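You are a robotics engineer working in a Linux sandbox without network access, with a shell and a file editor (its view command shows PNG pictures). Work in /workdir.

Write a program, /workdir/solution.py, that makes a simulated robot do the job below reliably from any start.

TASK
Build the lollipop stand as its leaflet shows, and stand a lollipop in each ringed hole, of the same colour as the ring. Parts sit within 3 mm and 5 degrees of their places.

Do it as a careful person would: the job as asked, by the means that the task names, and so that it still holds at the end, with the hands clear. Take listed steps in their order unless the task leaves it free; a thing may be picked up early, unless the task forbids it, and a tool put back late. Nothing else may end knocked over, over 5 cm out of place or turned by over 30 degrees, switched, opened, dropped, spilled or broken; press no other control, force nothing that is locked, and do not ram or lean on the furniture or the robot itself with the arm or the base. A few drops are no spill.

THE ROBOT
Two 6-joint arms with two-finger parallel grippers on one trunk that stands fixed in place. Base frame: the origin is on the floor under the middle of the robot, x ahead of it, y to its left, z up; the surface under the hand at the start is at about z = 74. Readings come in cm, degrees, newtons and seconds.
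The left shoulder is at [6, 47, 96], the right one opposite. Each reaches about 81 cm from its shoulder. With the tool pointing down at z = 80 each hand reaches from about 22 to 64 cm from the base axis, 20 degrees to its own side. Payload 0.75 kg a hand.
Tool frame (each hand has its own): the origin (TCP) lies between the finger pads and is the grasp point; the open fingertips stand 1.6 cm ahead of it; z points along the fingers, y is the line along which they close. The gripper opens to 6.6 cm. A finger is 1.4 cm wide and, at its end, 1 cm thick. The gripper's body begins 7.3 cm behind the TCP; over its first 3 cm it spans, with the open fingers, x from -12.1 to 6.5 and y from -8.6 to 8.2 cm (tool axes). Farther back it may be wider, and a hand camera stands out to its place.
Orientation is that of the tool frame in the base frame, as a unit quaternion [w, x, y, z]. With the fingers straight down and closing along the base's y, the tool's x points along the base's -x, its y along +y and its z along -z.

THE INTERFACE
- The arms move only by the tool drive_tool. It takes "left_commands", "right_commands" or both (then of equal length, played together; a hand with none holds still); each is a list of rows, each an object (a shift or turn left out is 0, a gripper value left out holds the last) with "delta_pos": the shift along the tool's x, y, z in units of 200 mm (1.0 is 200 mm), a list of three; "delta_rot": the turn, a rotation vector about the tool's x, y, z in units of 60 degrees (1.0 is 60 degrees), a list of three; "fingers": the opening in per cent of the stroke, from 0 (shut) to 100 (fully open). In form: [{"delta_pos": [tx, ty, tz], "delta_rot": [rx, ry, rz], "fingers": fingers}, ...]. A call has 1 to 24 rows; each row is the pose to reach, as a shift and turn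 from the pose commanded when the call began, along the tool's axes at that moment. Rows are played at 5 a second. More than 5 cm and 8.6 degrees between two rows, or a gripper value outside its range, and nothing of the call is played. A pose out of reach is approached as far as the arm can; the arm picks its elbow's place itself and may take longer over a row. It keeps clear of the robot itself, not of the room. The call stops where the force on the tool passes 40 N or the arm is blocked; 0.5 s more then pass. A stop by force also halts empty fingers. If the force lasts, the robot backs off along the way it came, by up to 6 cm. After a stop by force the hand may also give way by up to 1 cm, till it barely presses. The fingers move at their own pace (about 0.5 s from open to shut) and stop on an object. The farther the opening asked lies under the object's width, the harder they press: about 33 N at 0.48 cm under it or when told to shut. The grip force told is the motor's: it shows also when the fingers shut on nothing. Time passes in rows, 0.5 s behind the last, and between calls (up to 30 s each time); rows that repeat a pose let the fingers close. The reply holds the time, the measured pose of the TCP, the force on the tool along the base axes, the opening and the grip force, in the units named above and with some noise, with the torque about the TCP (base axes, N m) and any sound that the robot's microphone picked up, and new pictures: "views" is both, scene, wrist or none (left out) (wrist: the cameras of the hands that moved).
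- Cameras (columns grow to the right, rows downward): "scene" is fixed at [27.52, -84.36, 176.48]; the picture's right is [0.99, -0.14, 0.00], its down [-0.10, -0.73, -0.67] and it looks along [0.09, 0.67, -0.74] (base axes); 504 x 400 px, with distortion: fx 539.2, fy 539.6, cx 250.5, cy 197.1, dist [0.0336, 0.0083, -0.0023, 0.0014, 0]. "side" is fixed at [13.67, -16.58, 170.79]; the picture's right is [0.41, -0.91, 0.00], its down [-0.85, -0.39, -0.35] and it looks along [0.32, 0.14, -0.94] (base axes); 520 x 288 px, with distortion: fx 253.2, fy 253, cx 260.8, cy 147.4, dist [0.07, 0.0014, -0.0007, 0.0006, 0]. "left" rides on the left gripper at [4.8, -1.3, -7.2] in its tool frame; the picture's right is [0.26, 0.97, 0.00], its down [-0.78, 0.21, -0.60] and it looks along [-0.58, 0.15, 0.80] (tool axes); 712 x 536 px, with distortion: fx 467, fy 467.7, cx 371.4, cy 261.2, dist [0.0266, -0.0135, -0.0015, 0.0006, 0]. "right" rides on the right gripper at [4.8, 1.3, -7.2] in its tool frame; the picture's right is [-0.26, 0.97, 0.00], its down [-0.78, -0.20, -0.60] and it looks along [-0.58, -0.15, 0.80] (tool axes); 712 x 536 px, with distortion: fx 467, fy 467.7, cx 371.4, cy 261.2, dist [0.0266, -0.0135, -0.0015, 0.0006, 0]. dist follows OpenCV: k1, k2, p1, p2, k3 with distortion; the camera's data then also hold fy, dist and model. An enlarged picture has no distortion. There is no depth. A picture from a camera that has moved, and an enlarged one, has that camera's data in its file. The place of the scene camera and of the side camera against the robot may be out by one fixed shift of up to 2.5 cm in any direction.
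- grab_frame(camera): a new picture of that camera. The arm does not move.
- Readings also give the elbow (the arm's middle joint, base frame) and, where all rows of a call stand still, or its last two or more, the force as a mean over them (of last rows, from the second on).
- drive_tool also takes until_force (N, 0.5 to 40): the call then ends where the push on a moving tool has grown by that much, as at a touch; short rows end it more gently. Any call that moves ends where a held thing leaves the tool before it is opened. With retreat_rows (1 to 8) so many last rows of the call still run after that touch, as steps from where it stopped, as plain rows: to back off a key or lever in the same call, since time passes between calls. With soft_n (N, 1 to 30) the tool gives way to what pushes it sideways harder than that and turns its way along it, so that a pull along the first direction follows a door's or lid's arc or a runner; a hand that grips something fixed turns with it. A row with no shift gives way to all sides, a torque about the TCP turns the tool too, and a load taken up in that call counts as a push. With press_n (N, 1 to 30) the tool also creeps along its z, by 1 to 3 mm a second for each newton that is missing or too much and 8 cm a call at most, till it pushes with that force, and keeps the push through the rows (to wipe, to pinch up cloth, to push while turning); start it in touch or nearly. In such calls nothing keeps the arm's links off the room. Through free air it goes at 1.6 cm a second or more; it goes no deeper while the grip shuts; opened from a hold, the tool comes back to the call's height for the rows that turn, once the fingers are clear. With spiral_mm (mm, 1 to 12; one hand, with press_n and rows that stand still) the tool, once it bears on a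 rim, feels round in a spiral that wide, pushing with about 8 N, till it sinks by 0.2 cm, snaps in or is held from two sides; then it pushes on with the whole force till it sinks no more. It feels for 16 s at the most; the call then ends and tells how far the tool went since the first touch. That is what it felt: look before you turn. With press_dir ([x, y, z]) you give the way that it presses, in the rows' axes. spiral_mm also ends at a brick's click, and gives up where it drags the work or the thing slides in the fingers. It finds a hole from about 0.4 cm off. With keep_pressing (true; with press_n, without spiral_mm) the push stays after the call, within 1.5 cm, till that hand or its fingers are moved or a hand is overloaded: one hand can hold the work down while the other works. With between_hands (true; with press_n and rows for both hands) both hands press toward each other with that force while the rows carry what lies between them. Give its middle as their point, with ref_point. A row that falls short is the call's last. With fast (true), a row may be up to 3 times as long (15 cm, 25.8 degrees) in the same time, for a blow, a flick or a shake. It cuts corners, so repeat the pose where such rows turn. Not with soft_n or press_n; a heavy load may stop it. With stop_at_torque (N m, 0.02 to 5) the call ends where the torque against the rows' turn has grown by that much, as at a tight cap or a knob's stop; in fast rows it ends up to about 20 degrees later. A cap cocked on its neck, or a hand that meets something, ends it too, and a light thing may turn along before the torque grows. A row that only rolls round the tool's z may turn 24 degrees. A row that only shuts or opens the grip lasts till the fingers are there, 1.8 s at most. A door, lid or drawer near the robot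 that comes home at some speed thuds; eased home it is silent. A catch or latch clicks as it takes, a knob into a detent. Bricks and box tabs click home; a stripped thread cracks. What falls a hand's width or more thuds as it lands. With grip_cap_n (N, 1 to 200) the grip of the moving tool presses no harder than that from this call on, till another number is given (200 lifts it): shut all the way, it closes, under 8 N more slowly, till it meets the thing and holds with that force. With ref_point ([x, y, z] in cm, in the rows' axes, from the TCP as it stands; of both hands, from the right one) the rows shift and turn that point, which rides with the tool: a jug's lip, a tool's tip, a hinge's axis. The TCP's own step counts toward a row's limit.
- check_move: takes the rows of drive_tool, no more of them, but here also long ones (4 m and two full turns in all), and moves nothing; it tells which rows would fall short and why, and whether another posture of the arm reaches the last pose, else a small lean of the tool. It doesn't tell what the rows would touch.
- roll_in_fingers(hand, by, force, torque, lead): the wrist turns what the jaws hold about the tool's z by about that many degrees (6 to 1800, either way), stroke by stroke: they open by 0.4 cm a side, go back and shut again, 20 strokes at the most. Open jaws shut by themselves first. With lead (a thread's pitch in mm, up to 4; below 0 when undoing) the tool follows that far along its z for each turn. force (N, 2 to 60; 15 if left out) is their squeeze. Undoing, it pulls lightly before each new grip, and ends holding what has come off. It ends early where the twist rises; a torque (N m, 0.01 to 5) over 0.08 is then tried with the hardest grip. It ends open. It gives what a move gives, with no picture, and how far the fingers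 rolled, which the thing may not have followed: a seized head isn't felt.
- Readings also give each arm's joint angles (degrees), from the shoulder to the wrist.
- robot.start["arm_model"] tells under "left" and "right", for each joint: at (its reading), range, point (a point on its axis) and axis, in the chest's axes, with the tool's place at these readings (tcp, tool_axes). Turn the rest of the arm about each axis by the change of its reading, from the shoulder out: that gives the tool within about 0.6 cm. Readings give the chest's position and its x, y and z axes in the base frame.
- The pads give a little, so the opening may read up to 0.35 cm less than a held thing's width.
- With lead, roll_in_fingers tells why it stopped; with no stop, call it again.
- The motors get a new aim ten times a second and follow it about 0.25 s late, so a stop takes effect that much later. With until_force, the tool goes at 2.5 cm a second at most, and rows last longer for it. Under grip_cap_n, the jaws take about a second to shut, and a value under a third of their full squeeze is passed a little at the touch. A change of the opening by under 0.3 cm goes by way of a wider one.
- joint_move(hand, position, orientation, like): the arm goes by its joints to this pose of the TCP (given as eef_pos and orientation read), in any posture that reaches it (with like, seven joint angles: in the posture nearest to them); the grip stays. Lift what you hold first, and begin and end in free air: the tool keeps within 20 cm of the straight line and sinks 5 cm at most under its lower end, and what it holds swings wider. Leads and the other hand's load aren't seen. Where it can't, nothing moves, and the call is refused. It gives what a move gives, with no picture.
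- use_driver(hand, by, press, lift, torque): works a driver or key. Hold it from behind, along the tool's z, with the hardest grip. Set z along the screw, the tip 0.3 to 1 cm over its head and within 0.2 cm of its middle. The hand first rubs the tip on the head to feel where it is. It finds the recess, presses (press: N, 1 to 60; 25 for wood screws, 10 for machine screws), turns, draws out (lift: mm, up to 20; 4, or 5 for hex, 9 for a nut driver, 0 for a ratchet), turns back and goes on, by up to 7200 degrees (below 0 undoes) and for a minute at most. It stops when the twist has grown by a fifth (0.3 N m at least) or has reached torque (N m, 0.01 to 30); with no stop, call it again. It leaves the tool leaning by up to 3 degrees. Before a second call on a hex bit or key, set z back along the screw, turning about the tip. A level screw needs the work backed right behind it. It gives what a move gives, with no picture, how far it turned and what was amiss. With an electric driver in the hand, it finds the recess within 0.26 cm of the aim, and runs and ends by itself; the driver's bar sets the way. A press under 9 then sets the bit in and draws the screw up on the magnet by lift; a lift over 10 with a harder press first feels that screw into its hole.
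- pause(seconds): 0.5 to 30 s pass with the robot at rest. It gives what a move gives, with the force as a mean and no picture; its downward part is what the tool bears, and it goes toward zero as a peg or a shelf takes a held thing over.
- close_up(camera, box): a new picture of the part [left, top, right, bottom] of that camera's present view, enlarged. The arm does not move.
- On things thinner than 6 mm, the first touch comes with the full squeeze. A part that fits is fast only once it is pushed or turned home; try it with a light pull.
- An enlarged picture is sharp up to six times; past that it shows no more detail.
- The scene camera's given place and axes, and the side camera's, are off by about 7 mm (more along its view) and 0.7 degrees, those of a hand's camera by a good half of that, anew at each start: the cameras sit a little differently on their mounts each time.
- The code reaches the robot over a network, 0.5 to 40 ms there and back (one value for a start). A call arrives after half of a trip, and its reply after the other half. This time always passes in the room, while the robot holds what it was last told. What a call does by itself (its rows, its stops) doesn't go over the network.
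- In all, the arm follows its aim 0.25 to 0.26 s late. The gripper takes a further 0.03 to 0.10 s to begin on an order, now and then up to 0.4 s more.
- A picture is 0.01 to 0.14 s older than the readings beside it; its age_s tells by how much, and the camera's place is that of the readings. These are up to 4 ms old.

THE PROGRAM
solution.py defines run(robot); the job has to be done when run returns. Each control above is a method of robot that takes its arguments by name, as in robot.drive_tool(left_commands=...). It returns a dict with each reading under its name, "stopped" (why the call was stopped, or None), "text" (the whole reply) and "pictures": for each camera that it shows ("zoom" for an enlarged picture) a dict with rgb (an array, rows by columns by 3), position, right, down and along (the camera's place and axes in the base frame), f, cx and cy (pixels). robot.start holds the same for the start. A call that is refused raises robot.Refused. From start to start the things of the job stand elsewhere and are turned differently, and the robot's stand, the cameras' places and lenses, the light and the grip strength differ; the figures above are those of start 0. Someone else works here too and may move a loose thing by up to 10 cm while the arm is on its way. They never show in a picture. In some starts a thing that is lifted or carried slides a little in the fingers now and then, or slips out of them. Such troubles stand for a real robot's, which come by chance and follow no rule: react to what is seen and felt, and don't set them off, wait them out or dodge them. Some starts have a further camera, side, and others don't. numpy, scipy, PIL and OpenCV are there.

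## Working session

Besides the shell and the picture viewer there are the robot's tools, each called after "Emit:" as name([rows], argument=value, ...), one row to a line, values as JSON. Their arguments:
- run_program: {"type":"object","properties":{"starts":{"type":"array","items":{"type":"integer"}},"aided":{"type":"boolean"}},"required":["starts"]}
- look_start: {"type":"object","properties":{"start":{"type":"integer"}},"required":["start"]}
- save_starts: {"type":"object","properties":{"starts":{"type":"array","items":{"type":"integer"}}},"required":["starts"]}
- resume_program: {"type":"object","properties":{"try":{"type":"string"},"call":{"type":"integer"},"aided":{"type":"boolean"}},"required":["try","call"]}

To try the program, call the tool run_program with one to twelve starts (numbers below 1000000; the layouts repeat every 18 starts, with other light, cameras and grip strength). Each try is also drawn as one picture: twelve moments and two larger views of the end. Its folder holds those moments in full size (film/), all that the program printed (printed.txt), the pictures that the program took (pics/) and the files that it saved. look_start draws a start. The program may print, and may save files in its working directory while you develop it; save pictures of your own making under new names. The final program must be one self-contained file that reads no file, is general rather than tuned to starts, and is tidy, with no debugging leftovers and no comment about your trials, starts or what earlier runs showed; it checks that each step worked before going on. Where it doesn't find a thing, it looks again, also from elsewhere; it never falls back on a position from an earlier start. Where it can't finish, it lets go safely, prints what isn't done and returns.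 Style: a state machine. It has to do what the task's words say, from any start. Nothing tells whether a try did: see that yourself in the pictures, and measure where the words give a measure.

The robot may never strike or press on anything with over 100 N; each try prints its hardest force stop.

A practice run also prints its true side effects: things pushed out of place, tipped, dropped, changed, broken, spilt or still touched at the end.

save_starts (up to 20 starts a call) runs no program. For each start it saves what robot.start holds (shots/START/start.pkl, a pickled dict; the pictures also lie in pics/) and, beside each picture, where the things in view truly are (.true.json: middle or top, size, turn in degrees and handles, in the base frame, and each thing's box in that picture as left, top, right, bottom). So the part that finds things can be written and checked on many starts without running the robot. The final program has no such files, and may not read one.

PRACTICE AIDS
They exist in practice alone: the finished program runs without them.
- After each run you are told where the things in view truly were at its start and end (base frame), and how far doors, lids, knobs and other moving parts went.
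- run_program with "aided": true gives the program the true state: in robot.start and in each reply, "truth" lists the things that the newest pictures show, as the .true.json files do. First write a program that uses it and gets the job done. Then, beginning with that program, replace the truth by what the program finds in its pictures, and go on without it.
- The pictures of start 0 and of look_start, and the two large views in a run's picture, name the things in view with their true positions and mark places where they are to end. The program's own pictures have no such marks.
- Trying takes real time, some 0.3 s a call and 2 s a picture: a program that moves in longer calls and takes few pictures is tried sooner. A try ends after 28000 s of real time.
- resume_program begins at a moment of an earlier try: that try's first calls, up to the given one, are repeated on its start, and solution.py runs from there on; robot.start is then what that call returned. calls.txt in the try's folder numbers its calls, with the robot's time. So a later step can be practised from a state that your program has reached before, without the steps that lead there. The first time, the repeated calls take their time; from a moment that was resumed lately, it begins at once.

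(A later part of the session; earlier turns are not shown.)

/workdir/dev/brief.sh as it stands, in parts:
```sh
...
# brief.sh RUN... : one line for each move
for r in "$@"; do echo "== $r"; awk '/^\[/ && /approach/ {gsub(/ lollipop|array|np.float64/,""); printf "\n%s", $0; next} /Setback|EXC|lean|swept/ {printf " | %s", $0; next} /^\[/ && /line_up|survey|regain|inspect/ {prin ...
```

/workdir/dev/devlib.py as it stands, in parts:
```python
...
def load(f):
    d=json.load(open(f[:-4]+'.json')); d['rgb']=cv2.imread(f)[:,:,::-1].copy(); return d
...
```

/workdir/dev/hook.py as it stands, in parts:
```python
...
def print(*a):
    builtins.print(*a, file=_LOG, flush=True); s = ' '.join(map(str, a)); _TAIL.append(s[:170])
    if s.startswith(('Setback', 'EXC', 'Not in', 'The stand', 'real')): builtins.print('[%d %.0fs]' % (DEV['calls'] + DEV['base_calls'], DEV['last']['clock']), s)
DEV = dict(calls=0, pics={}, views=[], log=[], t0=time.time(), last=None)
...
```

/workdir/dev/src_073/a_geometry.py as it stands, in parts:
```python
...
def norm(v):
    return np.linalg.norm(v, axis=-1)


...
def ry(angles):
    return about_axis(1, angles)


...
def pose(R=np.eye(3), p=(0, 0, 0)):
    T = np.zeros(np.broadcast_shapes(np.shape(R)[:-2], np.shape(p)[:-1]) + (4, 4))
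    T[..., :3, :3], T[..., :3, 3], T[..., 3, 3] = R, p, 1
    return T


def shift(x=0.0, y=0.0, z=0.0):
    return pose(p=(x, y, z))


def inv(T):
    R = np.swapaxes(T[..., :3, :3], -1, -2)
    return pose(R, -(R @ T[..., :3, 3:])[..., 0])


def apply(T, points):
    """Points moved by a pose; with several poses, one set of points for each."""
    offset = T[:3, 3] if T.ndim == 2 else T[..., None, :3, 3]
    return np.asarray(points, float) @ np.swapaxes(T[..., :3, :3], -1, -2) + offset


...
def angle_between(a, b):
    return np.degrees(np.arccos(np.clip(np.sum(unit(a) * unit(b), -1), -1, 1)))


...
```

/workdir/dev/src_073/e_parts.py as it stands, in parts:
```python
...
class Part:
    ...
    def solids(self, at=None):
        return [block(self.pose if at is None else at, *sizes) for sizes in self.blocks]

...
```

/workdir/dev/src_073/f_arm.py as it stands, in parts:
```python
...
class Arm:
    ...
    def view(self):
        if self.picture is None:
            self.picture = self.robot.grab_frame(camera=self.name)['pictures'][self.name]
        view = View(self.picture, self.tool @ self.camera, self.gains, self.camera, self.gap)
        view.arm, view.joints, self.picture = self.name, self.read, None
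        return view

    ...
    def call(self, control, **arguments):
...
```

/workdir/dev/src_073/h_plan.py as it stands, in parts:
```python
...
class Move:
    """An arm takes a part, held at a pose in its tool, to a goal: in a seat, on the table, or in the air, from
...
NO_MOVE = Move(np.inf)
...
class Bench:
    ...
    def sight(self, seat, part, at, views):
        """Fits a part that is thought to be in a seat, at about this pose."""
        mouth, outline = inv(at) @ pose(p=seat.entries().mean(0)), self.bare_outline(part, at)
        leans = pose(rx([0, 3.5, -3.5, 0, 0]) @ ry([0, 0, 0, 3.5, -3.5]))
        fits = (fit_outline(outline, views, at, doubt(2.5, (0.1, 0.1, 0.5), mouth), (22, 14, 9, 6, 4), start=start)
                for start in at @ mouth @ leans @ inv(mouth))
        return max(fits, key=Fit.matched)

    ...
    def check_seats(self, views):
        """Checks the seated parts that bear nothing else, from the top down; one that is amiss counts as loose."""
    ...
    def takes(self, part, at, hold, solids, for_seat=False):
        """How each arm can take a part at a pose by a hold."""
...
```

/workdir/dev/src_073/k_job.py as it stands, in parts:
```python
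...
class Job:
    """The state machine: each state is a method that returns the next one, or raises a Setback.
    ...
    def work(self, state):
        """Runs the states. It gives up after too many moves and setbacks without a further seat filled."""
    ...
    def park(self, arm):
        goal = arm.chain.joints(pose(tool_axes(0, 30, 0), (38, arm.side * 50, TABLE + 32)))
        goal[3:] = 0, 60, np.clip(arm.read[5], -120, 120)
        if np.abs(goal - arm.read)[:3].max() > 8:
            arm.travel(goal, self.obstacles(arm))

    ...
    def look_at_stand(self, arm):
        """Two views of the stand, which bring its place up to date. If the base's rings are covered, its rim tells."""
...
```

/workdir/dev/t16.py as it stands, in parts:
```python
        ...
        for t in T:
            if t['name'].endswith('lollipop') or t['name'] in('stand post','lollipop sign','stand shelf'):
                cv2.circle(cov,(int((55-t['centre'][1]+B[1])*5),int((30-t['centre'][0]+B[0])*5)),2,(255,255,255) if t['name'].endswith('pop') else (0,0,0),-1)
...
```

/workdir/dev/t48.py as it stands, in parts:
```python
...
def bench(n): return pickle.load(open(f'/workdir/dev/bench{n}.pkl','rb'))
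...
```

View /workdir/runs/073_start361/film.png

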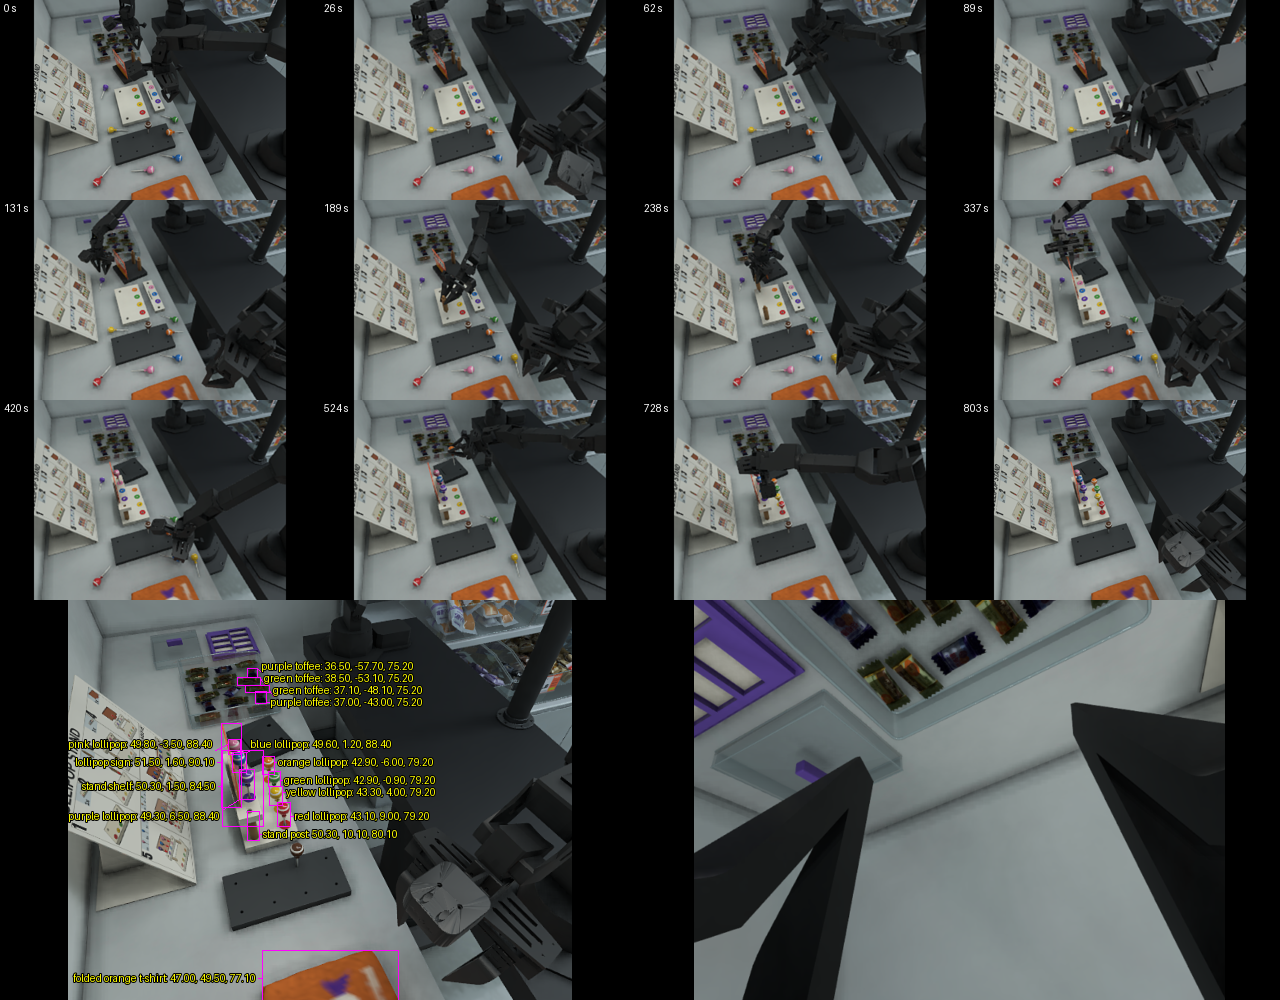

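```bash
cd /workdir; cat > dev/t95.py <<'E'
import numpy as np
# base, post, post, shelf, sign, purple, blue, pink, red, yellow, green, orange (true middles at the end)
D={360:[(46.8,-3.5),(50.3,5.1),(50.3,-12.1),(50.3,-3.5),(51.6,-3.4),(49.4,1.8),(49.7,-3.8),(49.5,-8.1),(42.9,4.1),(43.1,-1.0),(43.0,-5.8),(43.2,-11.0)],
361:[(46.8,1.5),(50.3,10.1),(50.3,-7.1),(50.3,1.5),(51.5,1.6),(49.3,6.5),(49.6,1.2),(49.8,-3.5),(43.1,9.0),(43.3,4.0),(42.9,-0.9),(42.9,-6.0)],
362:[(46.8,-8.5),(50.3,0.1),(50.3,-17.1),(50.3,-8.5),(51.7,-8.6),(49.3,-3.3),(49.5,-8.8),(49.2,-13.7),(42.8,-1.0),(43.2,-6.1),(43.2,-11.0),(43.3,-15.9)],
363:[(41.8,-3.5),(45.3,5.1),(45.3,-12.1),(45.2,-3.5),(46.5,-3.4),(44.1,1.6),(44.1,-3.4),(44.4,-8.8),(38.1,4.2),(38.2,-0.9),(38.2,-6.2),(38.3,-11.0)],
364:[(41.8,-3.5),(45.3,5.1),(45.3,-12.1),(45.3,-3.5),(47.0,-3.4),(44.1,1.5),(44.9,-3.4),(44.9,-8.5),(38.0,4.2),(37.9,-1.0),(38.3,-6.0),(38.0,-10.8)],
365:[(46.8,1.5),(50.3,10.1),(50.3,-7.1),(50.3,1.5),(52.0,1.5),(49.1,6.6),(49.2,1.6),(49.4,-3.9),(43.3,8.9),(43.2,3.9),(43.2,-0.9),(43.0,-6.1)],
366:[(46.8,1.5),(50.3,10.1),(50.3,-7.1),(50.3,1.5),(51.6,1.6),(49.1,6.5),(49.3,1.7),(49.2,-3.3),(43.0,9.0),(43.3,3.8),(43.3,-1.1),(43.2,-6.1)],
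367:[(46.8,1.5),(50.3,10.1),(50.3,-7.1),(50.3,1.5),(52.0,1.4),(49.3,6.8),(49.8,1.8),(49.9,-3.5),(43.3,9.1),(43.0,4.1),(43.3,-1.0),(42.9,-6.1)],
368:[(46.8,-8.5),(50.3,0.1),(50.3,-17.1),(50.3,-8.5),(52.0,-8.4),(49.4,-3.5),(49.2,-8.7),(49.2,-13.5),(43.3,-0.9),(43.2,-6.1),(43.2,-11.1),(43.3,-16.0)],
369:[(41.8,1.5),(45.3,10.1),(45.3,-7.1),(45.3,1.5),(46.6,1.6),(44.5,6.9),(44.4,1.2),(44.2,-3.6),(38.2,8.9),(38.0,4.2),(38.3,-1.2),(38.2,-6.1)]}
N=np.array([(3.5,8.6),(3.5,-8.6),(3.5,0),(5,0),(2.7,5),(2.7,0),(2.7,-5),(-3.7,7.5),(-3.7,2.5),(-3.7,-2.5),(-3.7,-7.5)])
print('     post post shelf sign | shelf lollipops | base lollipops (mm)')
for s,r in D.items():
    r=np.array(r); print(s,np.round(10*np.linalg.norm(r[1:]-r[0]-N,axis=1),1))
E
python3 dev/t95.py; rm -f v/m.png; python3 - <<'E'
import glob,os,cv2,numpy as np
ims=[]
for s in range(360,370):
    f=sorted(glob.glob(f'/workdir/runs/073_start{s}/pics/*_left.png'),key=lambda f:int(os.path.basename(f).split('_')[0]))[-2]
    im=cv2.resize(cv2.imread(f),(474,357),interpolation=cv2.INTER_AREA); cv2.putText(im,str(s),(5,22),0,0.8,(0,255,255),2); ims.append(im)
ims+= [np.zeros_like(ims[0])]*2
cv2.imwrite('/workdir/v/m.png',np.vstack([np.hstack(ims[i:i+4]) for i in (0,4,8)]))
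E
```

```text
     post post shelf sign | shelf lollipops | base lollipops (mm)
360 [0.  0.  0.  2.2 3.2 3.6 4.  2.2 0.  2.2 1. ]
361 [0.  0.  0.  3.2 2.  3.2 3.  0.  2.  2.2 2. ]
362 [0.  0.  0.  1.4 2.8 3.  3.6 3.  1.4 1.  2.2]
363 [0.  0.  1.  3.2 4.1 4.1 3.2 2.  1.4 2.2 2. ]
364 [0.  0.  0.  2.2 4.  4.1 4.  2.2 2.  2.  2.2]
365 [0.  0.  0.  2.  4.1 3.2 4.1 2.2 1.4 1.4 1.4]
366 [0.  0.  0.  2.2 4.  2.8 3.6 1.  2.8 2.2 1.4]
367 [0.  0.  0.  2.2 3.6 4.2 4.  2.2 1.4 2.  2.2]
368 [0.  0.  0.  2.2 1.  3.6 3.  2.2 1.4 1.4 2. ]
369 [0.  0.  0.  2.2 4.  3.2 3.2 1.4 2.2 2.8 1.4]
```

View /workdir/v/m.png

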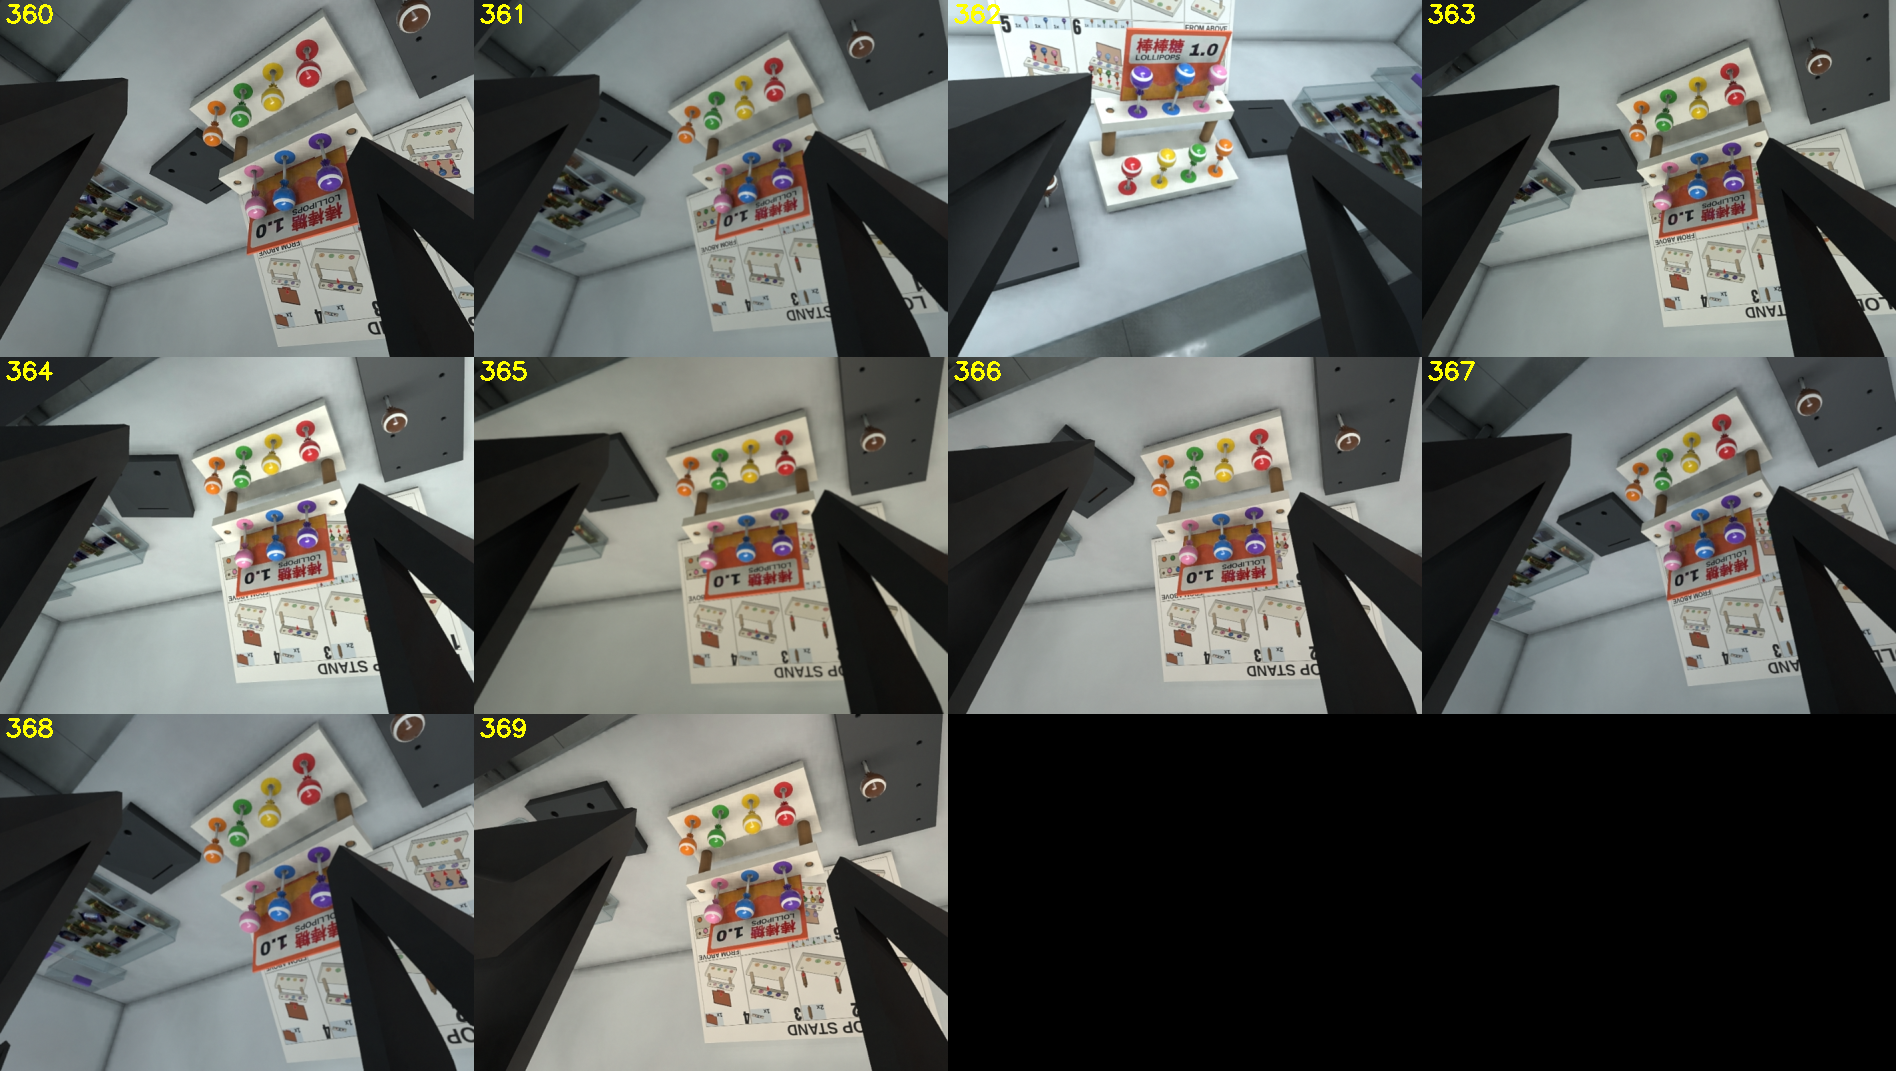

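```bash
cd /workdir; for d in runs/069* runs/070* runs/072*; do [ -f $d/log.txt ] && echo "$(basename $d) $(grep '     lean' $d/log.txt | tail -1 | sed 's/np.float64//g' | python3 -c "
import sys,re
print([round(float(x),2) for x in re.findall(r'-?\d+\.\d+',sys.stdin.read())])") | $(grep 'home? sign' $d/log.txt | sed -n '1p;2p;$p' | cut -c16-100 | awk '{printf "%s ", $0}' | cut -c1-220)"; done; ls shots | head -30; f=$(ls shots/0/pics/*.true.json | head -1); python3 -c "
import json,sys
d=json.load(open('$f')); print(d.keys()); print(d['things'][:3])"
```

```text
069_start274 [-3.99, 1.51] |  [-0.09  0.08  0.06 -0.15  0.08  0.09] 0.7757671852656465  [-0.01  0.09  0.03  0.01  0.09  0.04] 0.2869412073208456  [-0.11  0.08  0.02 -0.13  0.08  0.02] 1.5164960293140446 
069_start280 [4.17, -2.01] |  [-0.09  0.1   0.05 -0.08  0.1   0.09] 1.256365140970893  [-0.04  0.09 -0.01 -0.    0.09 -0.01] 0.37503225619711783  [-0.02  0.01 -0.14 -0.03  0.01 -0.13] 2.0115180078080863 
069_start281 [4.41, 1.42] |  [-0.02  0.19  0.03 -0.09  0.18  0.13] 1.4225537158055592  [-0.04 -0.01  0.02 -0.08 -0.01  0.  ] 3.8665877047256223  [-0.13  0.07  0.06 -0.18  0.07  0.06] 1.4220022908028747 
069_start282 [4.34, -1.48] |  [-0.14  0.09  0.18 -0.02  0.09  0.18] 0.5250516660107885  [ 0.01  0.07  0.02  0.04  0.07 -0.  ] 0.40081467287890593  [-0.22  0.06  0.06 -0.18  0.06  0.03] 1.5133909656569335 
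069_start283 [4.76, -2.52, -3.47, 2.47] |  [-0.07  0.09  0.02 -0.11  0.09  0.09] 0.8261002935006615  [-0.02 -0.02  0.04 -0.04 -0.02  0.04] 1.7357729318373396  [ 0.06 -0.02 -0.13  0.07 -0.02 -0.15] 2.4766464467112463 
069_start284 [4.57, -2.2] |  [-0.06  0.09  0.15  0.03  0.08  0.14] 1.194059118404372  [-0.05  0.06  0.02  0.    0.06  0.05] 0.644549788079262  [-0.11  0.06 -0.06 -0.1   0.06 -0.08] 2.20537237265011 
069_start285 [0.46] |  [-0.1   0.13  0.2  -0.17  0.13  0.32] 1.5763479402482212  [-0.04  0.08  0.05 -0.05  0.08  0.02] 2.473338854959198  [-0.04  0.08 -0.01 -0.05  0.08 -0.01] 0.46245799386591374 
069_start286 [4.61, -1.53] |  [-0.    0.02  0.11  0.07  0.02  0.12] 1.162132537520219  [-0.04  0.    0.03 -0.03  0.    0.02] 1.058254755610511  [-0.03 -0.06 -0.07 -0.05 -0.06 -0.08] 1.5274972511102154 
069_start287 [0.33] |  [-0.04  0.09  0.14 -0.04  0.09  0.14] 0.09503409708625782  [-0.06  0.    0.02 -0.07  0.    0.04] 2.2823482734738363  [-0.16  0.08  0.02 -0.12  0.08  0.  ] 0.3753325618690155 
069_start288 [4.29, -2.07] |  [-0.05  0.06  0.05 -0.03  0.06  0.06] 0.6536229141252108  [-0.    0.03  0.04 -0.    0.03  0.04] 0.12792138124422503  [-0.12  0.05 -0.11 -0.1   0.05 -0.11] 2.0684239857448747 
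070_start289 [4.08, -1.2] |  [-0.    0.08  0.18  0.09  0.08  0.2 ] 0.4695781746038843  [-0.12  0.1  -0.03 -0.19  0.1   0.  ] 1.7169384587731797  [-0.08  0.03 -0.03 -0.05  0.03 -0.05] 1.2197888476114658 
070_start290 [4.35, 4.41, -2.2] |  [-0.07 -0.02 -0.06 -0.16 -0.02 -0.02] 0.9326381521099064  [-0.19  0.    0.04 -0.41 -0.    0.09] 2.9500432716514204  [-0.12 -0.1   0.   -0.08 -0.09 -0.01] 2.2013930009269935 
070_start291 [4.02, -1.38] |  [-0.11  0.02  0.36 -0.05  0.01  0.29] 1.8865277882939413  [-0.02  0.02 -0.03 -0.    0.02  0.02] 0.5574333455246288  [-0.14  0.06 -0.05 -0.18  0.06 -0.03] 1.3847596650645368 
070_start292 [4.0, -1.61] |  [-0.08  0.    0.17 -0.16  0.    0.15] 1.3356348992163862  [-0.02 -0.02 -0.02  0.01 -0.03 -0.06] 0.3560801104240887  [ 0.01 -0.03 -0.08  0.   -0.03 -0.07] 1.608085667618955 
070_start293 [4.19, -1.26] |  [0.   0.08 0.23 0.01 0.08 0.22] 0.33435168741513166  [-0.11  0.08  0.01 -0.21  0.08  0.05] 1.5527051122819253  [-0.14  0.03 -0.07 -0.12  0.03 -0.1 ] 1.2826801080882153 
070_start294 [4.46, 2.77, -2.19] |  [-0.12  0.09  0.16 -0.01  0.09  0.19] 0.7127817108753146  [-0.07  0.07  0.01  0.02  0.07  0.  ] 2.0794671067228805  [-0.18  0.11  0.   -0.19  0.11 -0.01] 2.1921824729907335 
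070_start295 [-3.22, 1.95] |  [-0.07  0.07  0.28 -0.03  0.07  0.27] 0.9164109958701221  [0.02 0.06 0.05 0.03 0.06 0.03] 0.5474243089509604  [-0.13  0.1   0.05 -0.06  0.1   0.02] 1.9616063697220125 
070_start296 [4.32, -2.57, 1.2] |  [-0.05  0.04  0.26 -0.03  0.04  0.26] 0.859127761025702  [-0.03  0.01 -0.01 -0.01  0.01 -0.04] 1.4844990406436385  [-0.1   0.06 -0.01 -0.09  0.06 -0.02] 1.2030803220077155 
070_start297 [3.8, -2.28, 1.72] |  [-0.11  0.07  0.05 -0.14  0.07 -0.03] 1.9379259692070328  [-0.03  0.03 -0.04 -0.03  0.03 -0.05] 0.46752941682068105  [-0.03  0.05 -0.09  0.01  0.05 -0.1 ] 1.7201952969234038 
070_start298 [4.19, -0.81] |  [-0.03  0.02  0.02 -0.07  0.01 -0.02] 0.8711078704316731  [-0.13  0.    0.06 -0.05  0.    0.06] 3.775469490865254  [-0.15  0.14 -0.07 -0.16  0.14 -0.07] 0.8066299362493725 
072_start299 [4.62, 0.36] |  [-0.06  0.01  0.12 -0.02  0.01  0.14] 1.4928380323224721  [-0.02  0.02  0.    0.02  0.02  0.  ] 0.06827613972045878  [-0.09  0.   -0.06 -0.05  0.   -0.08] 0.38555197647424566 
072_start304 [3.92, -1.15] |  [ 0.02  0.11 -0.07 -0.04  0.11 -0.04] 1.7374593728071528  [0.05 0.11 0.02 0.07 0.11 0.03] 0.16028507899044878  [-0.07  0.1  -0.06 -0.07  0.1  -0.07] 1.14613637900707 
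072_start315 [0.12] |  [0.05 0.08 0.18 0.08 0.08 0.15] 0.3118286642236069  [-0.41 -0.01  0.02 -0.38 -0.01 -0.02] 1.9456869182606937  [-0.07  0.   -0.05 -0.06  0.   -0.04] 0.1287896285326109 
072_start317 [-1.29] |  [-0.06  0.09  0.03 -0.08  0.09 -0.01] 0.7395914558945035  [-0.05  0.04  0.02 -0.04  0.04  0.01] 3.9024075304737886  [-0.06  0.04 -0.06 -0.06  0.04 -0.08] 1.3044510783006693 
072_start333 [] |  [-0.08 -0.   -0.01 -0.05 -0.   -0.01] 2.464918113945598  [-0.01 -0.01  0.02 -0.01 -0.01  0.01] 1.7669367469532524  [-0.09  0.02 -0.09 -0.04  0.02 -0.11] 1.3177837462630255 
072_start335 [4.16, -0.8] |  [-0.12 -0.05  0.07 -0.2  -0.05  0.09] 0.47861752924644024  [-0.04 -0.07 -0.   -0.04 -0.07 -0.01] 2.36938662453373  [-0.13 -0.08 -0.05 -0.16 -0.08 -0.02] 0.8377022877632536 
072_start351 [-3.55, 1.92] |  [0.05 0.06 0.42 0.06 0.06 0.4 ] 0.4335765936100163  [-0.04  0.05 -0.09 -0.04  0.05 -0.1 ] 3.9721077812894445  [ 0.05 -0.04 -0.07  0.09 -0.04 -0.11] 1.962173105420362 
072_start353 [4.57, -1.53] |  [-0.1   0.03  0.28 -0.06  0.03  0.29] 1.0713047660797044  [-0.06 -0.    0.02 -0.06 -0.   -0.  ] 1.2591801274832188  [-0.13  0.08 -0.05 -0.15  0.08 -0.05] 1.5280330042598234 
0
1
10
11
12
13
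14
15
16
17
2
209
3
4
5
6
7
8
9
dict_keys(['time_s', 'things'])
[{'name': 'stand post', 'centre': [49.1, -21.3, 79.5], 'size': [2.0, 2.0, 10.0], 'yaw': -83.0, 'tilt': 0, 'foot_top_z': [74.5, 84.5]}, {'name': 'stand post', 'centre': [49.9, -28.3, 79.5], 'size': [2.0, 2.0, 10.0], 'yaw': -83.0, 'tilt': 0, 'foot_top_z': [74.5, 84.5]}, {'name': 'stand shelf', 'centre': [37.3, -27.2, 74.9], 'size': [20.4, 4.8, 1.8], 'yaw': -76.0, 'tilt': 0, 'foot_top_z': [74.0, 75.8]}]
```

```bash
cd /workdir; cat dev/hook.py; cat dev/stop2.py; cat dev/build.sh; cat dev/resume.py
```

```text
# ================================================================ development hook
import pickle, time, traceback, os, sys
np.set_printoptions(precision=2, suppress=True, linewidth=220)
import builtins
_LOG = open('log.txt', 'w'); _TAIL = []
def print(*a):
    builtins.print(*a, file=_LOG, flush=True); s = ' '.join(map(str, a)); _TAIL.append(s[:170])
    if s.startswith(('Setback', 'EXC', 'Not in', 'The stand', 'real')): builtins.print('[%d %.0fs]' % (DEV['calls'] + DEV['base_calls'], DEV['last']['clock']), s)
DEV = dict(calls=0, pics={}, views=[], log=[], t0=time.time(), last=None)
class Tap:
    def __init__(self, robot):
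        self._robot = robot; self.Refused = robot.Refused; self.start = robot.start
        self._note(self.start)
    def _note(self, r):
        if 'clock' in r: DEV['last'] = r
        if r.get('truth'): DEV['truth'] = r['truth']
        for c, p in (r.get('pictures') or {}).items():
            p['id'] = (c, DEV['pics'].get(c, 0)); DEV['pics'][c] = p['id'][1] + 1
    def __getattr__(self, name):
        f = getattr(self._robot, name)
        def call(**kw):
            r = f(**kw); DEV['calls'] += 1; self._note(r)
            DEV['log'].append((DEV['calls'], name, kw, {k: v for k, v in r.items() if k not in ('pictures', 'text')}))
            for k in r:
                if 'reach' in k or k == 'heard' or 'short' in k: print('  !!', DEV['calls'] + DEV['base_calls'], k, r[k])
            return r
        return call
_view_init = View.__init__
def _init(self, picture, at, gains=None, mount=None, gap=None):
    _view_init(self, picture, at, gains, mount, gap)
    self.id, self.gains, self.call, self.mount, self.gap = picture.get('id'), gains, DEV['calls'], mount, gap
    DEV['views'].append(self)
    for v in DEV['views'][:-4]:
        if not getattr(v, 'kept', 0) and sys.getrefcount(v) < 5: v.rgb = v.clear = v.tint = None
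View.__init__ = _init
def _dump():
    pickle.dump([dict(id=v.id, at=v.at, gains=v.gains, mount=v.mount, gap=v.gap, arm=v.arm, joints=v.joints, call=v.call) for v in DEV['views']], open('views.pkl', 'wb'))
    pickle.dump(DEV['log'], open('log.pkl', 'wb'))
_run = run
def run(robot):
    try:
        (dev_run if 'dev_run' in globals() else _run)(Tap(robot))
    except Exception:
        print('EXCEPTION', ''.join(traceback.format_exc().splitlines(True)[-5:]))
    finally:
        _dump(); builtins.print('filled', sum(s.part is not None for s in DEV['job'].bench.seats)); print('real %.0f s, cpu %.0f s' % (time.time() - DEV['t0'], time.process_time()))

import io, base64, zlib
class _P(pickle.Pickler):
    def persistent_id(self, o):
        if isinstance(o, Tap): return ('robot',)
        if isinstance(o, View): return ('none',)
        if isinstance(o, dict) and o and all(isinstance(v, tuple) and len(v) == 2 and getattr(v[1], 'ndim', 0) == 3 for v in o.values()): return ('none',)
        if o is NOT_FOUND: return ('class', 'NOT_FOUND')
        if isinstance(o, type) and globals().get(o.__name__) is o: return ('class', o.__name__)
        if o is NO_MOVE: return ('class', 'NO_MOVE')
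        if isinstance(o, dict) and 'rgb' in o: return ('none',)
class _U(pickle.Unpickler):
    def persistent_load(self, p):
        return self.robot if p[0] == 'robot' else globals()[p[1]] if p[0] == 'class' else None
def _thaw(data, robot):
    u = _U(io.BytesIO(zlib.decompress(data))); u.robot = robot
    return u.load()
def _freeze(job, name):
    f = io.BytesIO(); _P(f).dump((job, name)); return zlib.compress(f.getvalue())
DEV['states'] = []; DEV['fits'] = []; DEV['base_calls'] = 0
def _wrap_state(name):
    f = getattr(Job, name)
    def state(self):
        DEV['job'] = self
        m = self.move; k = DEV['calls'] + DEV['base_calls']
        DEV['states'].append((k, name, _freeze(self, name)))
        print('[%d %.0fs] %s' % (k, DEV['last']['clock'], name), (m.part.name, m.arm.name, round(float(m.cost), 1), 'seat' if m.seat else m.goal[:2, 3], m.action + str(np.round(m.sweep, 1)) if m.action != 'grasp' else 'h%d' % m.part.holds.index(m.hold)) if name == 'approach' else '')
        if DEV.get('halt') or DEV.get('stop') and DEV['stop'](self, name): DEV['halt'] = 1; return None
        out = f(self)
        if name == 'find_parts': print('   ', '; '.join('%s %s' % (p.name.split()[0], 'MISSING' if p.pose is None else p.pose[:3, 3].round(1)) for p in self.bench.parts if self.bench.is_loose(p)))
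        return out
    state.__name__ = name
    setattr(Job, name, state)
for _n in 'find_base calibrate_arms survey find_parts choose approach nudge straighten set_upright grasp carry hand_over lay_down line_up insert release check recover regain inspect finish'.split():
    if hasattr(Job, _n): _wrap_state(_n)
def _logged(f):
    def g(outline, views, guess, *a, **k):
        DEV['depth'] = DEV.get('depth', 0) + 1
        try: F = f(outline, views, guess, *a, **k)
        finally: DEV['depth'] -= 1
        if not DEV['depth'] and DEV['states'] and DEV['states'][-1][1] not in ('find_base', 'calibrate_arms', 'find_parts', 'survey'):
            o = getattr(outline, '__self__', None)
            if o is None: o = dict(zip(outline.__code__.co_freevars, (c.cell_contents for c in outline.__closure__))).get('part')
            DEV['fits'].append(dict(call=DEV['calls'] + DEV['base_calls'], state=DEV['states'][-1][1], kind=type(o).__name__, name=getattr(o, 'name', '?'), views=[(v.id, v.at) for v in views], guess=guess, pose=F.pose, counts=F.counts))
            d = to_twist(inv(guess) @ F.pose)
            if DEV.get('loud', 1): print('     fit%d' % (len(DEV['fits']) - 1), getattr(o, 'name', '?'), 'turn', d[:3].round(1), 'move', F.pose[:3, 3] - guess[:3, 3], ' '.join('%s %d/%d' % (n, c[2], c[1]) for n, c in sorted(F.counts.items()) if c[1]))
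        return F
    return g
fit_outline = _logged(fit_outline)
for _c in (Part, Lollipop):
    _c.refit = (lambda f: lambda self, *a: _logged(lambda o, *b: f(self, *b))(self.outline, *a))(_c.refit)
Bench.sight = (lambda f: lambda self, seat, part, at, views: _logged(lambda o, *b: f(self, seat, part, at, views))(part.outline, views, at))(Bench.sight)
dev_print = print
def dev_note(job, what):
    m = job.move; a = m.arm; r = DEV['last']; d = to_twist(inv(m.goal) @ a.tool @ job.aim)
    print('    ', what, 'off', job.offsets().ravel(), 'turn', (m.goal[:3, :3] @ d[:3]).round(1), 'F', r[a.name + '_wrist_force'], 'dq', a.command - a.read, 'gap', a.gap)
_play = Arm.play
def _play_logged(self, path, *a, **k):
    try: return _play(self, path, *a, **k)
    finally: DEV['log'][-1][3]['cmd'] = (self.name, self.command, self.read)
Arm.play = _play_logged
_dump0 = _dump
def _dump():
    _dump0(); pickle.dump(DEV['states'], open('states.pkl', 'wb')); pickle.dump(DEV['fits'], open('fits.pkl', 'wb'))
def dev_print(*a):
    if a[0].strip() != '?': print(*a)

def _stop(job, name):
    DEV['rec'] = DEV.get('rec', 0) + (name == 'recover')
    return DEV['rec'] >= 9
DEV['stop'] = _stop
#!/bin/sh
# usage: build.sh [final | extra files]
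cd /workdir
if [ "$1" = final ]; then cat src/*.py | grep -v '^ *dev_\(print\|note\)(' > solution.py; else cat src/*.py dev/hook.py "$@" > solution.py; fi
python3 -m py_compile solution.py
"""usage: resume.py RUN:CALL[:state] ... [extra dev files]: builds solution.py so that it goes on from those moments"""
import sys,pickle,base64,subprocess,glob
extra=[a for a in sys.argv[1:] if a.endswith('.py')]; L=[]
for a in sys.argv[1:]:
    if a in extra: continue
    run,call,*name=a.split(':'); call=int(call)
    S=[s for s in pickle.load(open(f'/workdir/runs/{run}/states.pkl','rb')) if s[0]==call and (not name or name[0]==s[1])][0]
    L.append((call,base64.b64encode(S[2]))); print('resumes at',run,S[:2])
open('/workdir/dev/_resume.py','w').write(f'''
def dev_run(robot):
    def miss(item):
        job = item[1][0]
        return sum(norm(a.nominal.tool(a.read)[:3, 3] - robot.start[a.name + '_eef_pos']) for a in job.arms)
    DEV['base_calls'], (job, name) = min([(c, _thaw(base64.b64decode(d), robot)) for c, d in {L!r}], key=miss)
    for a in job.arms:
        a.lens = View(robot.grab_frame(camera=a.name)['pictures'][a.name], np.eye(4), a.gains, a.camera, FULL_GAP)
    if 'dev_fix' in globals(): dev_fix(job)
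    job.work(getattr(job, name))
''')
subprocess.run(['/workdir/dev/build.sh','dev/_resume.py',*extra])
```

```bash
cd /workdir; cat > dev/lean1.py <<'E'

def _straightening(self, lean, over):
    sign, hold, home = self.sign, self.sign.straddle, self.home(self.steps[2][0])
    sign.pose, sweep = home @ sign.pivot @ pose(ry(lean)) @ inv(sign.pivot), -2.0 * np.sign(lean)
    start = home @ shift(x=np.sign(sweep) * ((hold.opening - hold.width) / 2 + over) - sweep)
    moves = []
    for take in self.takes(sign, start, hold, self.solids(sign), True):
        held = take.helds[np.argmin(take.costs)]
        moves.append(Move(take.costs.min(), take.arm, sign, hold, held @ inv(start) @ sign.pose, home,
                          action='straighten', sweep=np.array([0, sweep * held[1, 0], 0])))
    return min(moves, default=NO_MOVE)

def _true():
    t = {x['name']: x for x in DEV.get('truth') or []}
    s, h = t.get('lollipop sign'), t.get('stand shelf')
    return (s['tilt'], np.round(np.subtract(s['centre'], h['centre'])[:2], 1).tolist()) if s and h else s and (s['tilt'], s['centre'])

def _measure(job, views):
    b = job.bench; seat = b.steps[2][0]; home = b.home(seat)
    fit = b.sight(seat, b.sign, home, views)
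    return round(90 - angle_between(fit.pose[:3, 2], b.shelf.pose[:3, 0]), 2), (apply(inv(home) @ fit.pose, (0, 0, 4.45)) - (0, 0, 4.45)).round(2)

_straighten = Job.straighten
def straighten(self):
    arm = self.move.arm
    out = _straighten(self)
    if DEV['over'] < 0.5:
        row = []
        for dt in (0, 5, 20):
            if dt: arm.call(arm.robot.pause, seconds=dt)
            row.append(_measure(self, [arm.view()])[0])
        print('LEAN series', row, _true())
    return out
Job.straighten = straighten

DEV['plan'] = [0.18, 0.8, 0.0, 0.8, 0.09, 0.8, -0.1]
def inspect(self):
    self.views = []
    for arm in self.arms:
        self.park(arm.other)
        self.views += self.look_at_stand(arm)
    self.bench.check_seats(self.views)
    lean, middle = _measure(self, self.views)
    print('LEAN after', DEV.get('over'), 'is', lean, middle, _true(), 'at', DEV['last']['clock'])
    if not DEV['plan']:
        row = []
        for dt in (0, 30, 30, 30):
            if dt: arm.call(arm.robot.pause, seconds=dt)
            row.append(_measure(self, [arm.view()])[0])
        print('LEAN last series', row, _true())
        return None
    DEV['over'] = DEV['plan'].pop(0)
    if DEV['over'] > 0.5 and abs(lean) > 3.5: DEV['over'] = DEV['plan'].pop(0)
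    move = _straightening(self.bench, -0.1 if DEV['over'] > 0.5 else lean, DEV['over'])
    self.move = move if move < NO_MOVE else None
    return self.move and self.approach
Job.inspect = inspect

def dev_run(robot):
    job = Job(robot); DEV['job'] = job
    job.bench.steps.pop(); job.bench.seats = [s for st in job.bench.steps for s in st]
    job.work(job.find_base)
E
dev/build.sh dev/stop2.py dev/lean1.py
```

```text
(no output)
```

Emit:
run_program(starts=[361,363,364,362], aided=true)

```text
start 361: the program ran to its end; ended at 968 s after 323 calls; force stops 0; side effects: none; picture: runs/074_start361/film.png
truly, at the start (base frame, cm): stand post middle [36.7, -20.5, 79.5], turned -76.0 degrees; stand post middle [38.4, -27.3, 79.5], turned -76.0 degrees; stand shelf middle [35.2, -0.7, 74.9], turned -89.0 degrees; lollipop sign middle [46.5, -21.7, 80.7], turned -76.0 degrees; purple lollipop middle [57.9, -11.2, 74.9], turned -27.0 degrees; blue lollipop middle [38.0, 32.1, 74.9], turned -123.0 degrees; pink lollipop middle [49.8, 33.8, 74.9], turned -108.0 degrees; red lollipop middle [64.0, 30.9, 74.9], turned -22.0 degrees; yellow lollipop middle [55.3, 13.6, 74.9], turned 75.0 degrees; green lollipop middle [32.4, 14.5, 74.9], turned -135.0 degrees; orange lollipop middle [32.8, 22.9, 76.0], turned -88.0 degrees; brown lollipop middle [43.4, 19.7, 78.8], turned -129.0 degrees; parts holder middle [41.9, -22.8, 75.0], turned -76.0 degrees; lollipop holder middle [46.8, 23.0, 75.0], turned -90.0 degrees; stand base middle [46.8, 1.5, 75.3], turned -90.0 degrees; green toffee middle [38.5, -37.5, 75.2], turned -89.0 degrees
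truly, at the end (base frame, cm): stand post middle [50.3, 10.1, 80.1], turned 15.0 degrees; stand post middle [50.3, -7.1, 80.1], turned -141.0 degrees; stand shelf middle [50.2, 1.5, 84.5], turned -90.0 degrees; lollipop sign middle [52.1, 1.5, 90.1], turned -90.0 degrees; purple lollipop middle [49.3, 6.4, 88.4], turned 110.0 degrees; blue lollipop middle [49.1, 1.5, 88.4], turned 90.0 degrees; pink lollipop middle [49.6, -3.2, 88.4], turned 82.0 degrees; red lollipop middle [64.0, 30.9, 74.9], turned -22.0 degrees; yellow lollipop middle [55.3, 13.6, 74.9], turned 75.0 degrees; green lollipop middle [32.4, 14.5, 74.9], turned -135.0 degrees; orange lollipop middle [32.8, 22.9, 76.0], turned -88.0 degrees; folded orange t-shirt middle [47.0, 49.5, 77.1], turned -89.0 degrees; green toffee middle [37.1, -48.1, 75.2], turned 77.0 degrees; green toffee middle [38.5, -53.1, 75.2], turned -106.0 degrees; purple toffee middle [36.5, -57.7, 75.2], turned 168.0 degrees; purple toffee middle [37.0, -43.0, 75.2], turned 172.0 degrees
[323 968s] The stand is built and filled.
filled 7
[323 968s] real 583 s, cpu 66 s

start 363: the program ran to its end; ended at 1017 s after 340 calls; force stops 0; side effects: none; picture: runs/074_start363/film.png
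truly, at the start (base frame, cm): stand post middle [44.5, -22.8, 79.5], turned -105.0 degrees; stand post middle [42.7, -29.5, 79.5], turned -105.0 degrees; stand shelf middle [29.3, -3.5, 74.9], turned -90.0 degrees; lollipop sign middle [52.5, -28.5, 80.7], turned -105.0 degrees; purple lollipop middle [51.9, 8.7, 74.9], turned -78.0 degrees; blue lollipop middle [28.5, 11.7, 74.9], turned 60.0 degrees; pink lollipop middle [47.4, 25.9, 74.9], turned 111.0 degrees; red lollipop middle [38.4, 21.3, 78.8], turned -176.0 degrees; yellow lollipop middle [37.9, 26.6, 74.9], turned -96.0 degrees; green lollipop middle [54.3, 0.6, 74.9], turned -53.0 degrees; orange lollipop middle [30.3, -22.4, 74.9], turned 117.0 degrees; brown lollipop middle [38.4, 14.7, 78.8], turned -129.0 degrees; parts holder middle [47.9, -27.3, 75.0], turned -105.0 degrees; stand base middle [41.8, -3.5, 75.3], turned -90.0 degrees; lollipop holder middle [41.8, 18.0, 75.0], turned -90.0 degrees; green toffee middle [33.5, -42.5, 75.2], turned -89.0 degrees
truly, at the end (base frame, cm): stand post middle [45.3, 5.1, 80.1], turned 8.0 degrees; stand post middle [45.3, -12.1, 80.1], turned 176.0 degrees; stand shelf middle [45.3, -3.4, 84.5], turned -90.0 degrees; lollipop sign middle [47.1, -3.4, 90.1], turned -90.0 degrees; purple lollipop middle [44.1, 1.6, 88.4], turned -166.0 degrees; blue lollipop middle [44.1, -3.4, 88.4], turned 90.0 degrees; pink lollipop middle [44.5, -8.1, 88.4], turned 77.0 degrees; red lollipop middle [38.4, 21.3, 78.8], turned -176.0 degrees; yellow lollipop middle [37.9, 26.6, 74.9], turned -96.0 degrees; green lollipop middle [54.3, 0.6, 74.9], turned -53.0 degrees; orange lollipop middle [30.3, -22.4, 74.9], turned 117.0 degrees; folded orange t-shirt middle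 [42.0, 44.5, 77.1], turned -89.0 degrees; green toffee middle [39.5, -48.7, 75.2], turned -96.0 degrees; purple toffee middle [39.9, -53.9, 75.2], turned 134.0 degrees; purple toffee middle [32.0, -48.0, 75.2], turned 172.0 degrees; green toffee middle [32.1, -53.1, 75.2], turned 77.0 degrees
[293 809s] Setback: the sign is not where it was.
[340 1017s] The stand is built and filled.
filled 7
[340 1017s] real 602 s, cpu 72 s

start 364: the program ran to its end; ended at 918 s after 304 calls; force stops 0; side effects: none; picture: runs/074_start364/film.png
truly, at the start (base frame, cm): stand post middle [36.5, -21.8, 79.5], turned -114.0 degrees; stand post middle [33.6, -28.2, 79.5], turned -114.0 degrees; stand shelf middle [28.8, -5.0, 74.9], turned -99.0 degrees; lollipop sign middle [43.5, -28.8, 80.7], turned -114.0 degrees; purple lollipop middle [56.8, 26.5, 74.9], turned 39.0 degrees; blue lollipop middle [34.9, 27.2, 74.9], turned -75.0 degrees; pink lollipop middle [44.2, 10.7, 76.0], turned 150.0 degrees; red lollipop middle [48.9, 27.3, 74.9], turned -122.0 degrees; yellow lollipop middle [32.0, 21.4, 78.8], turned -99.0 degrees; green lollipop middle [53.4, -12.6, 74.9], turned 30.0 degrees; orange lollipop middle [54.5, 8.9, 74.9], turned -40.0 degrees; brown lollipop middle [38.4, 14.7, 78.8], turned -129.0 degrees; stand base middle [41.8, -3.5, 75.3], turned -90.0 degrees; parts holder middle [39.2, -26.8, 75.0], turned -114.0 degrees; lollipop holder middle [41.8, 18.0, 75.0], turned -90.0 degrees; lollipop leaflet middle [68.2, -3.5, 87.3], turned -90.0 degrees
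truly, at the end (base frame, cm): stand post middle [45.3, 5.1, 80.1], turned -48.0 degrees; stand post middle [45.3, -12.1, 80.1], turned -31.0 degrees; stand shelf middle [45.3, -3.5, 84.5], turned -90.0 degrees; lollipop sign middle [47.2, -3.5, 90.1], turned -90.0 degrees; purple lollipop middle [44.1, 1.5, 88.4], turned 66.0 degrees; blue lollipop middle [44.5, -3.9, 88.4], turned 90.0 degrees; pink lollipop middle [44.6, -8.9, 88.4], turned 106.0 degrees; red lollipop middle [48.9, 27.3, 74.9], turned -122.0 degrees; yellow lollipop middle [32.0, 21.4, 78.8], turned -99.0 degrees; green lollipop middle [53.4, -12.6, 74.9], turned 30.0 degrees; orange lollipop middle [54.5, 8.9, 74.9], turned -40.0 degrees; folded orange t-shirt middle [42.0, 44.5, 77.1], turned -89.0 degrees; green toffee middle [39.5, -48.7, 75.2], turned -96.0 degrees; purple toffee middle [39.9, -53.9, 75.2], turned 134.0 degrees; green toffee middle [32.1, -53.1, 75.2], turned 77.0 degrees; purple toffee middle [32.0, -48.0, 75.2], turned 172.0 degrees
[304 918s] The stand is built and filled.
filled 7
[304 918s] real 536 s, cpu 58 s

start 362: the program ran to its end; ended at 1082 s after 382 calls; force stops 0; side effects: none; picture: runs/074_start362/film.png
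truly, at the start (base frame, cm): stand post middle [48.7, -29.6, 79.5], turned -94.0 degrees; stand post middle [48.1, -36.5, 79.5], turned -94.0 degrees; stand shelf middle [34.3, -15.3, 74.9], turned 89.0 degrees; lollipop sign middle [57.6, -33.8, 80.7], turned -94.0 degrees; purple lollipop middle [28.7, 18.9, 74.7], turned 70.0 degrees; blue lollipop middle [46.6, 23.1, 74.9], turned -115.0 degrees; pink lollipop middle [60.7, 13.5, 74.9], turned 175.0 degrees; red lollipop middle [65.6, 23.5, 74.9], turned 12.0 degrees; yellow lollipop middle [33.5, 24.5, 74.9], turned 87.0 degrees; green lollipop middle [59.5, -2.8, 74.9], turned -148.0 degrees; orange lollipop middle [30.8, 5.9, 74.9], turned 178.0 degrees; brown lollipop middle [43.4, 9.7, 78.8], turned -129.0 degrees; lollipop holder middle [46.8, 13.0, 75.0], turned -90.0 degrees; stand base middle [46.8, -8.5, 75.3], turned -90.0 degrees; folded orange t-shirt middle [47.0, 39.5, 77.1], turned -89.0 degrees; folded orange t-shirt middle [47.3, 39.9, 75.0], turned -91.0 degrees
truly, at the end (base frame, cm): stand post middle [50.3, 0.1, 80.1], turned 44.0 degrees; stand post middle [50.3, -17.1, 80.1], turned 175.0 degrees; stand shelf middle [50.2, -8.5, 84.5], turned -90.0 degrees; lollipop sign middle [51.7, -8.4, 90.1], turned -90.0 degrees; purple lollipop middle [49.2, -3.2, 88.4], turned 78.0 degrees; blue lollipop middle [49.5, -8.8, 88.4], turned 72.0 degrees; pink lollipop middle [49.3, -13.8, 88.4], turned 132.0 degrees; red lollipop middle [65.6, 23.5, 74.9], turned 12.0 degrees; yellow lollipop middle [33.5, 24.5, 74.9], turned 87.0 degrees; green lollipop middle [59.5, -2.8, 74.9], turned -148.0 degrees; orange lollipop middle [30.8, 5.9, 74.9], turned 178.0 degrees; purple toffee middle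 [37.0, -53.0, 75.2], turned 172.0 degrees; green toffee middle [38.5, -47.5, 75.2], turned -89.0 degrees; folded orange t-shirt middle [47.0, 39.5, 77.1], turned -89.0 degrees; green toffee middle [37.1, -58.1, 75.2], turned 77.0 degrees; green toffee middle [44.5, -53.7, 75.2], turned -96.0 degrees
[127 333s] Setback: the right arm stopped (stopped in row 7 (right hand): the held thing left the tool; the commanded pose is now the measured one).
[299 766s] Setback: the sign is not where it was.
[330 850s] Setback: the sign is not where it was.
[382 1082s] The stand is built and filled.
filled 7
[382 1082s] real 679 s, cpu 94 s
```

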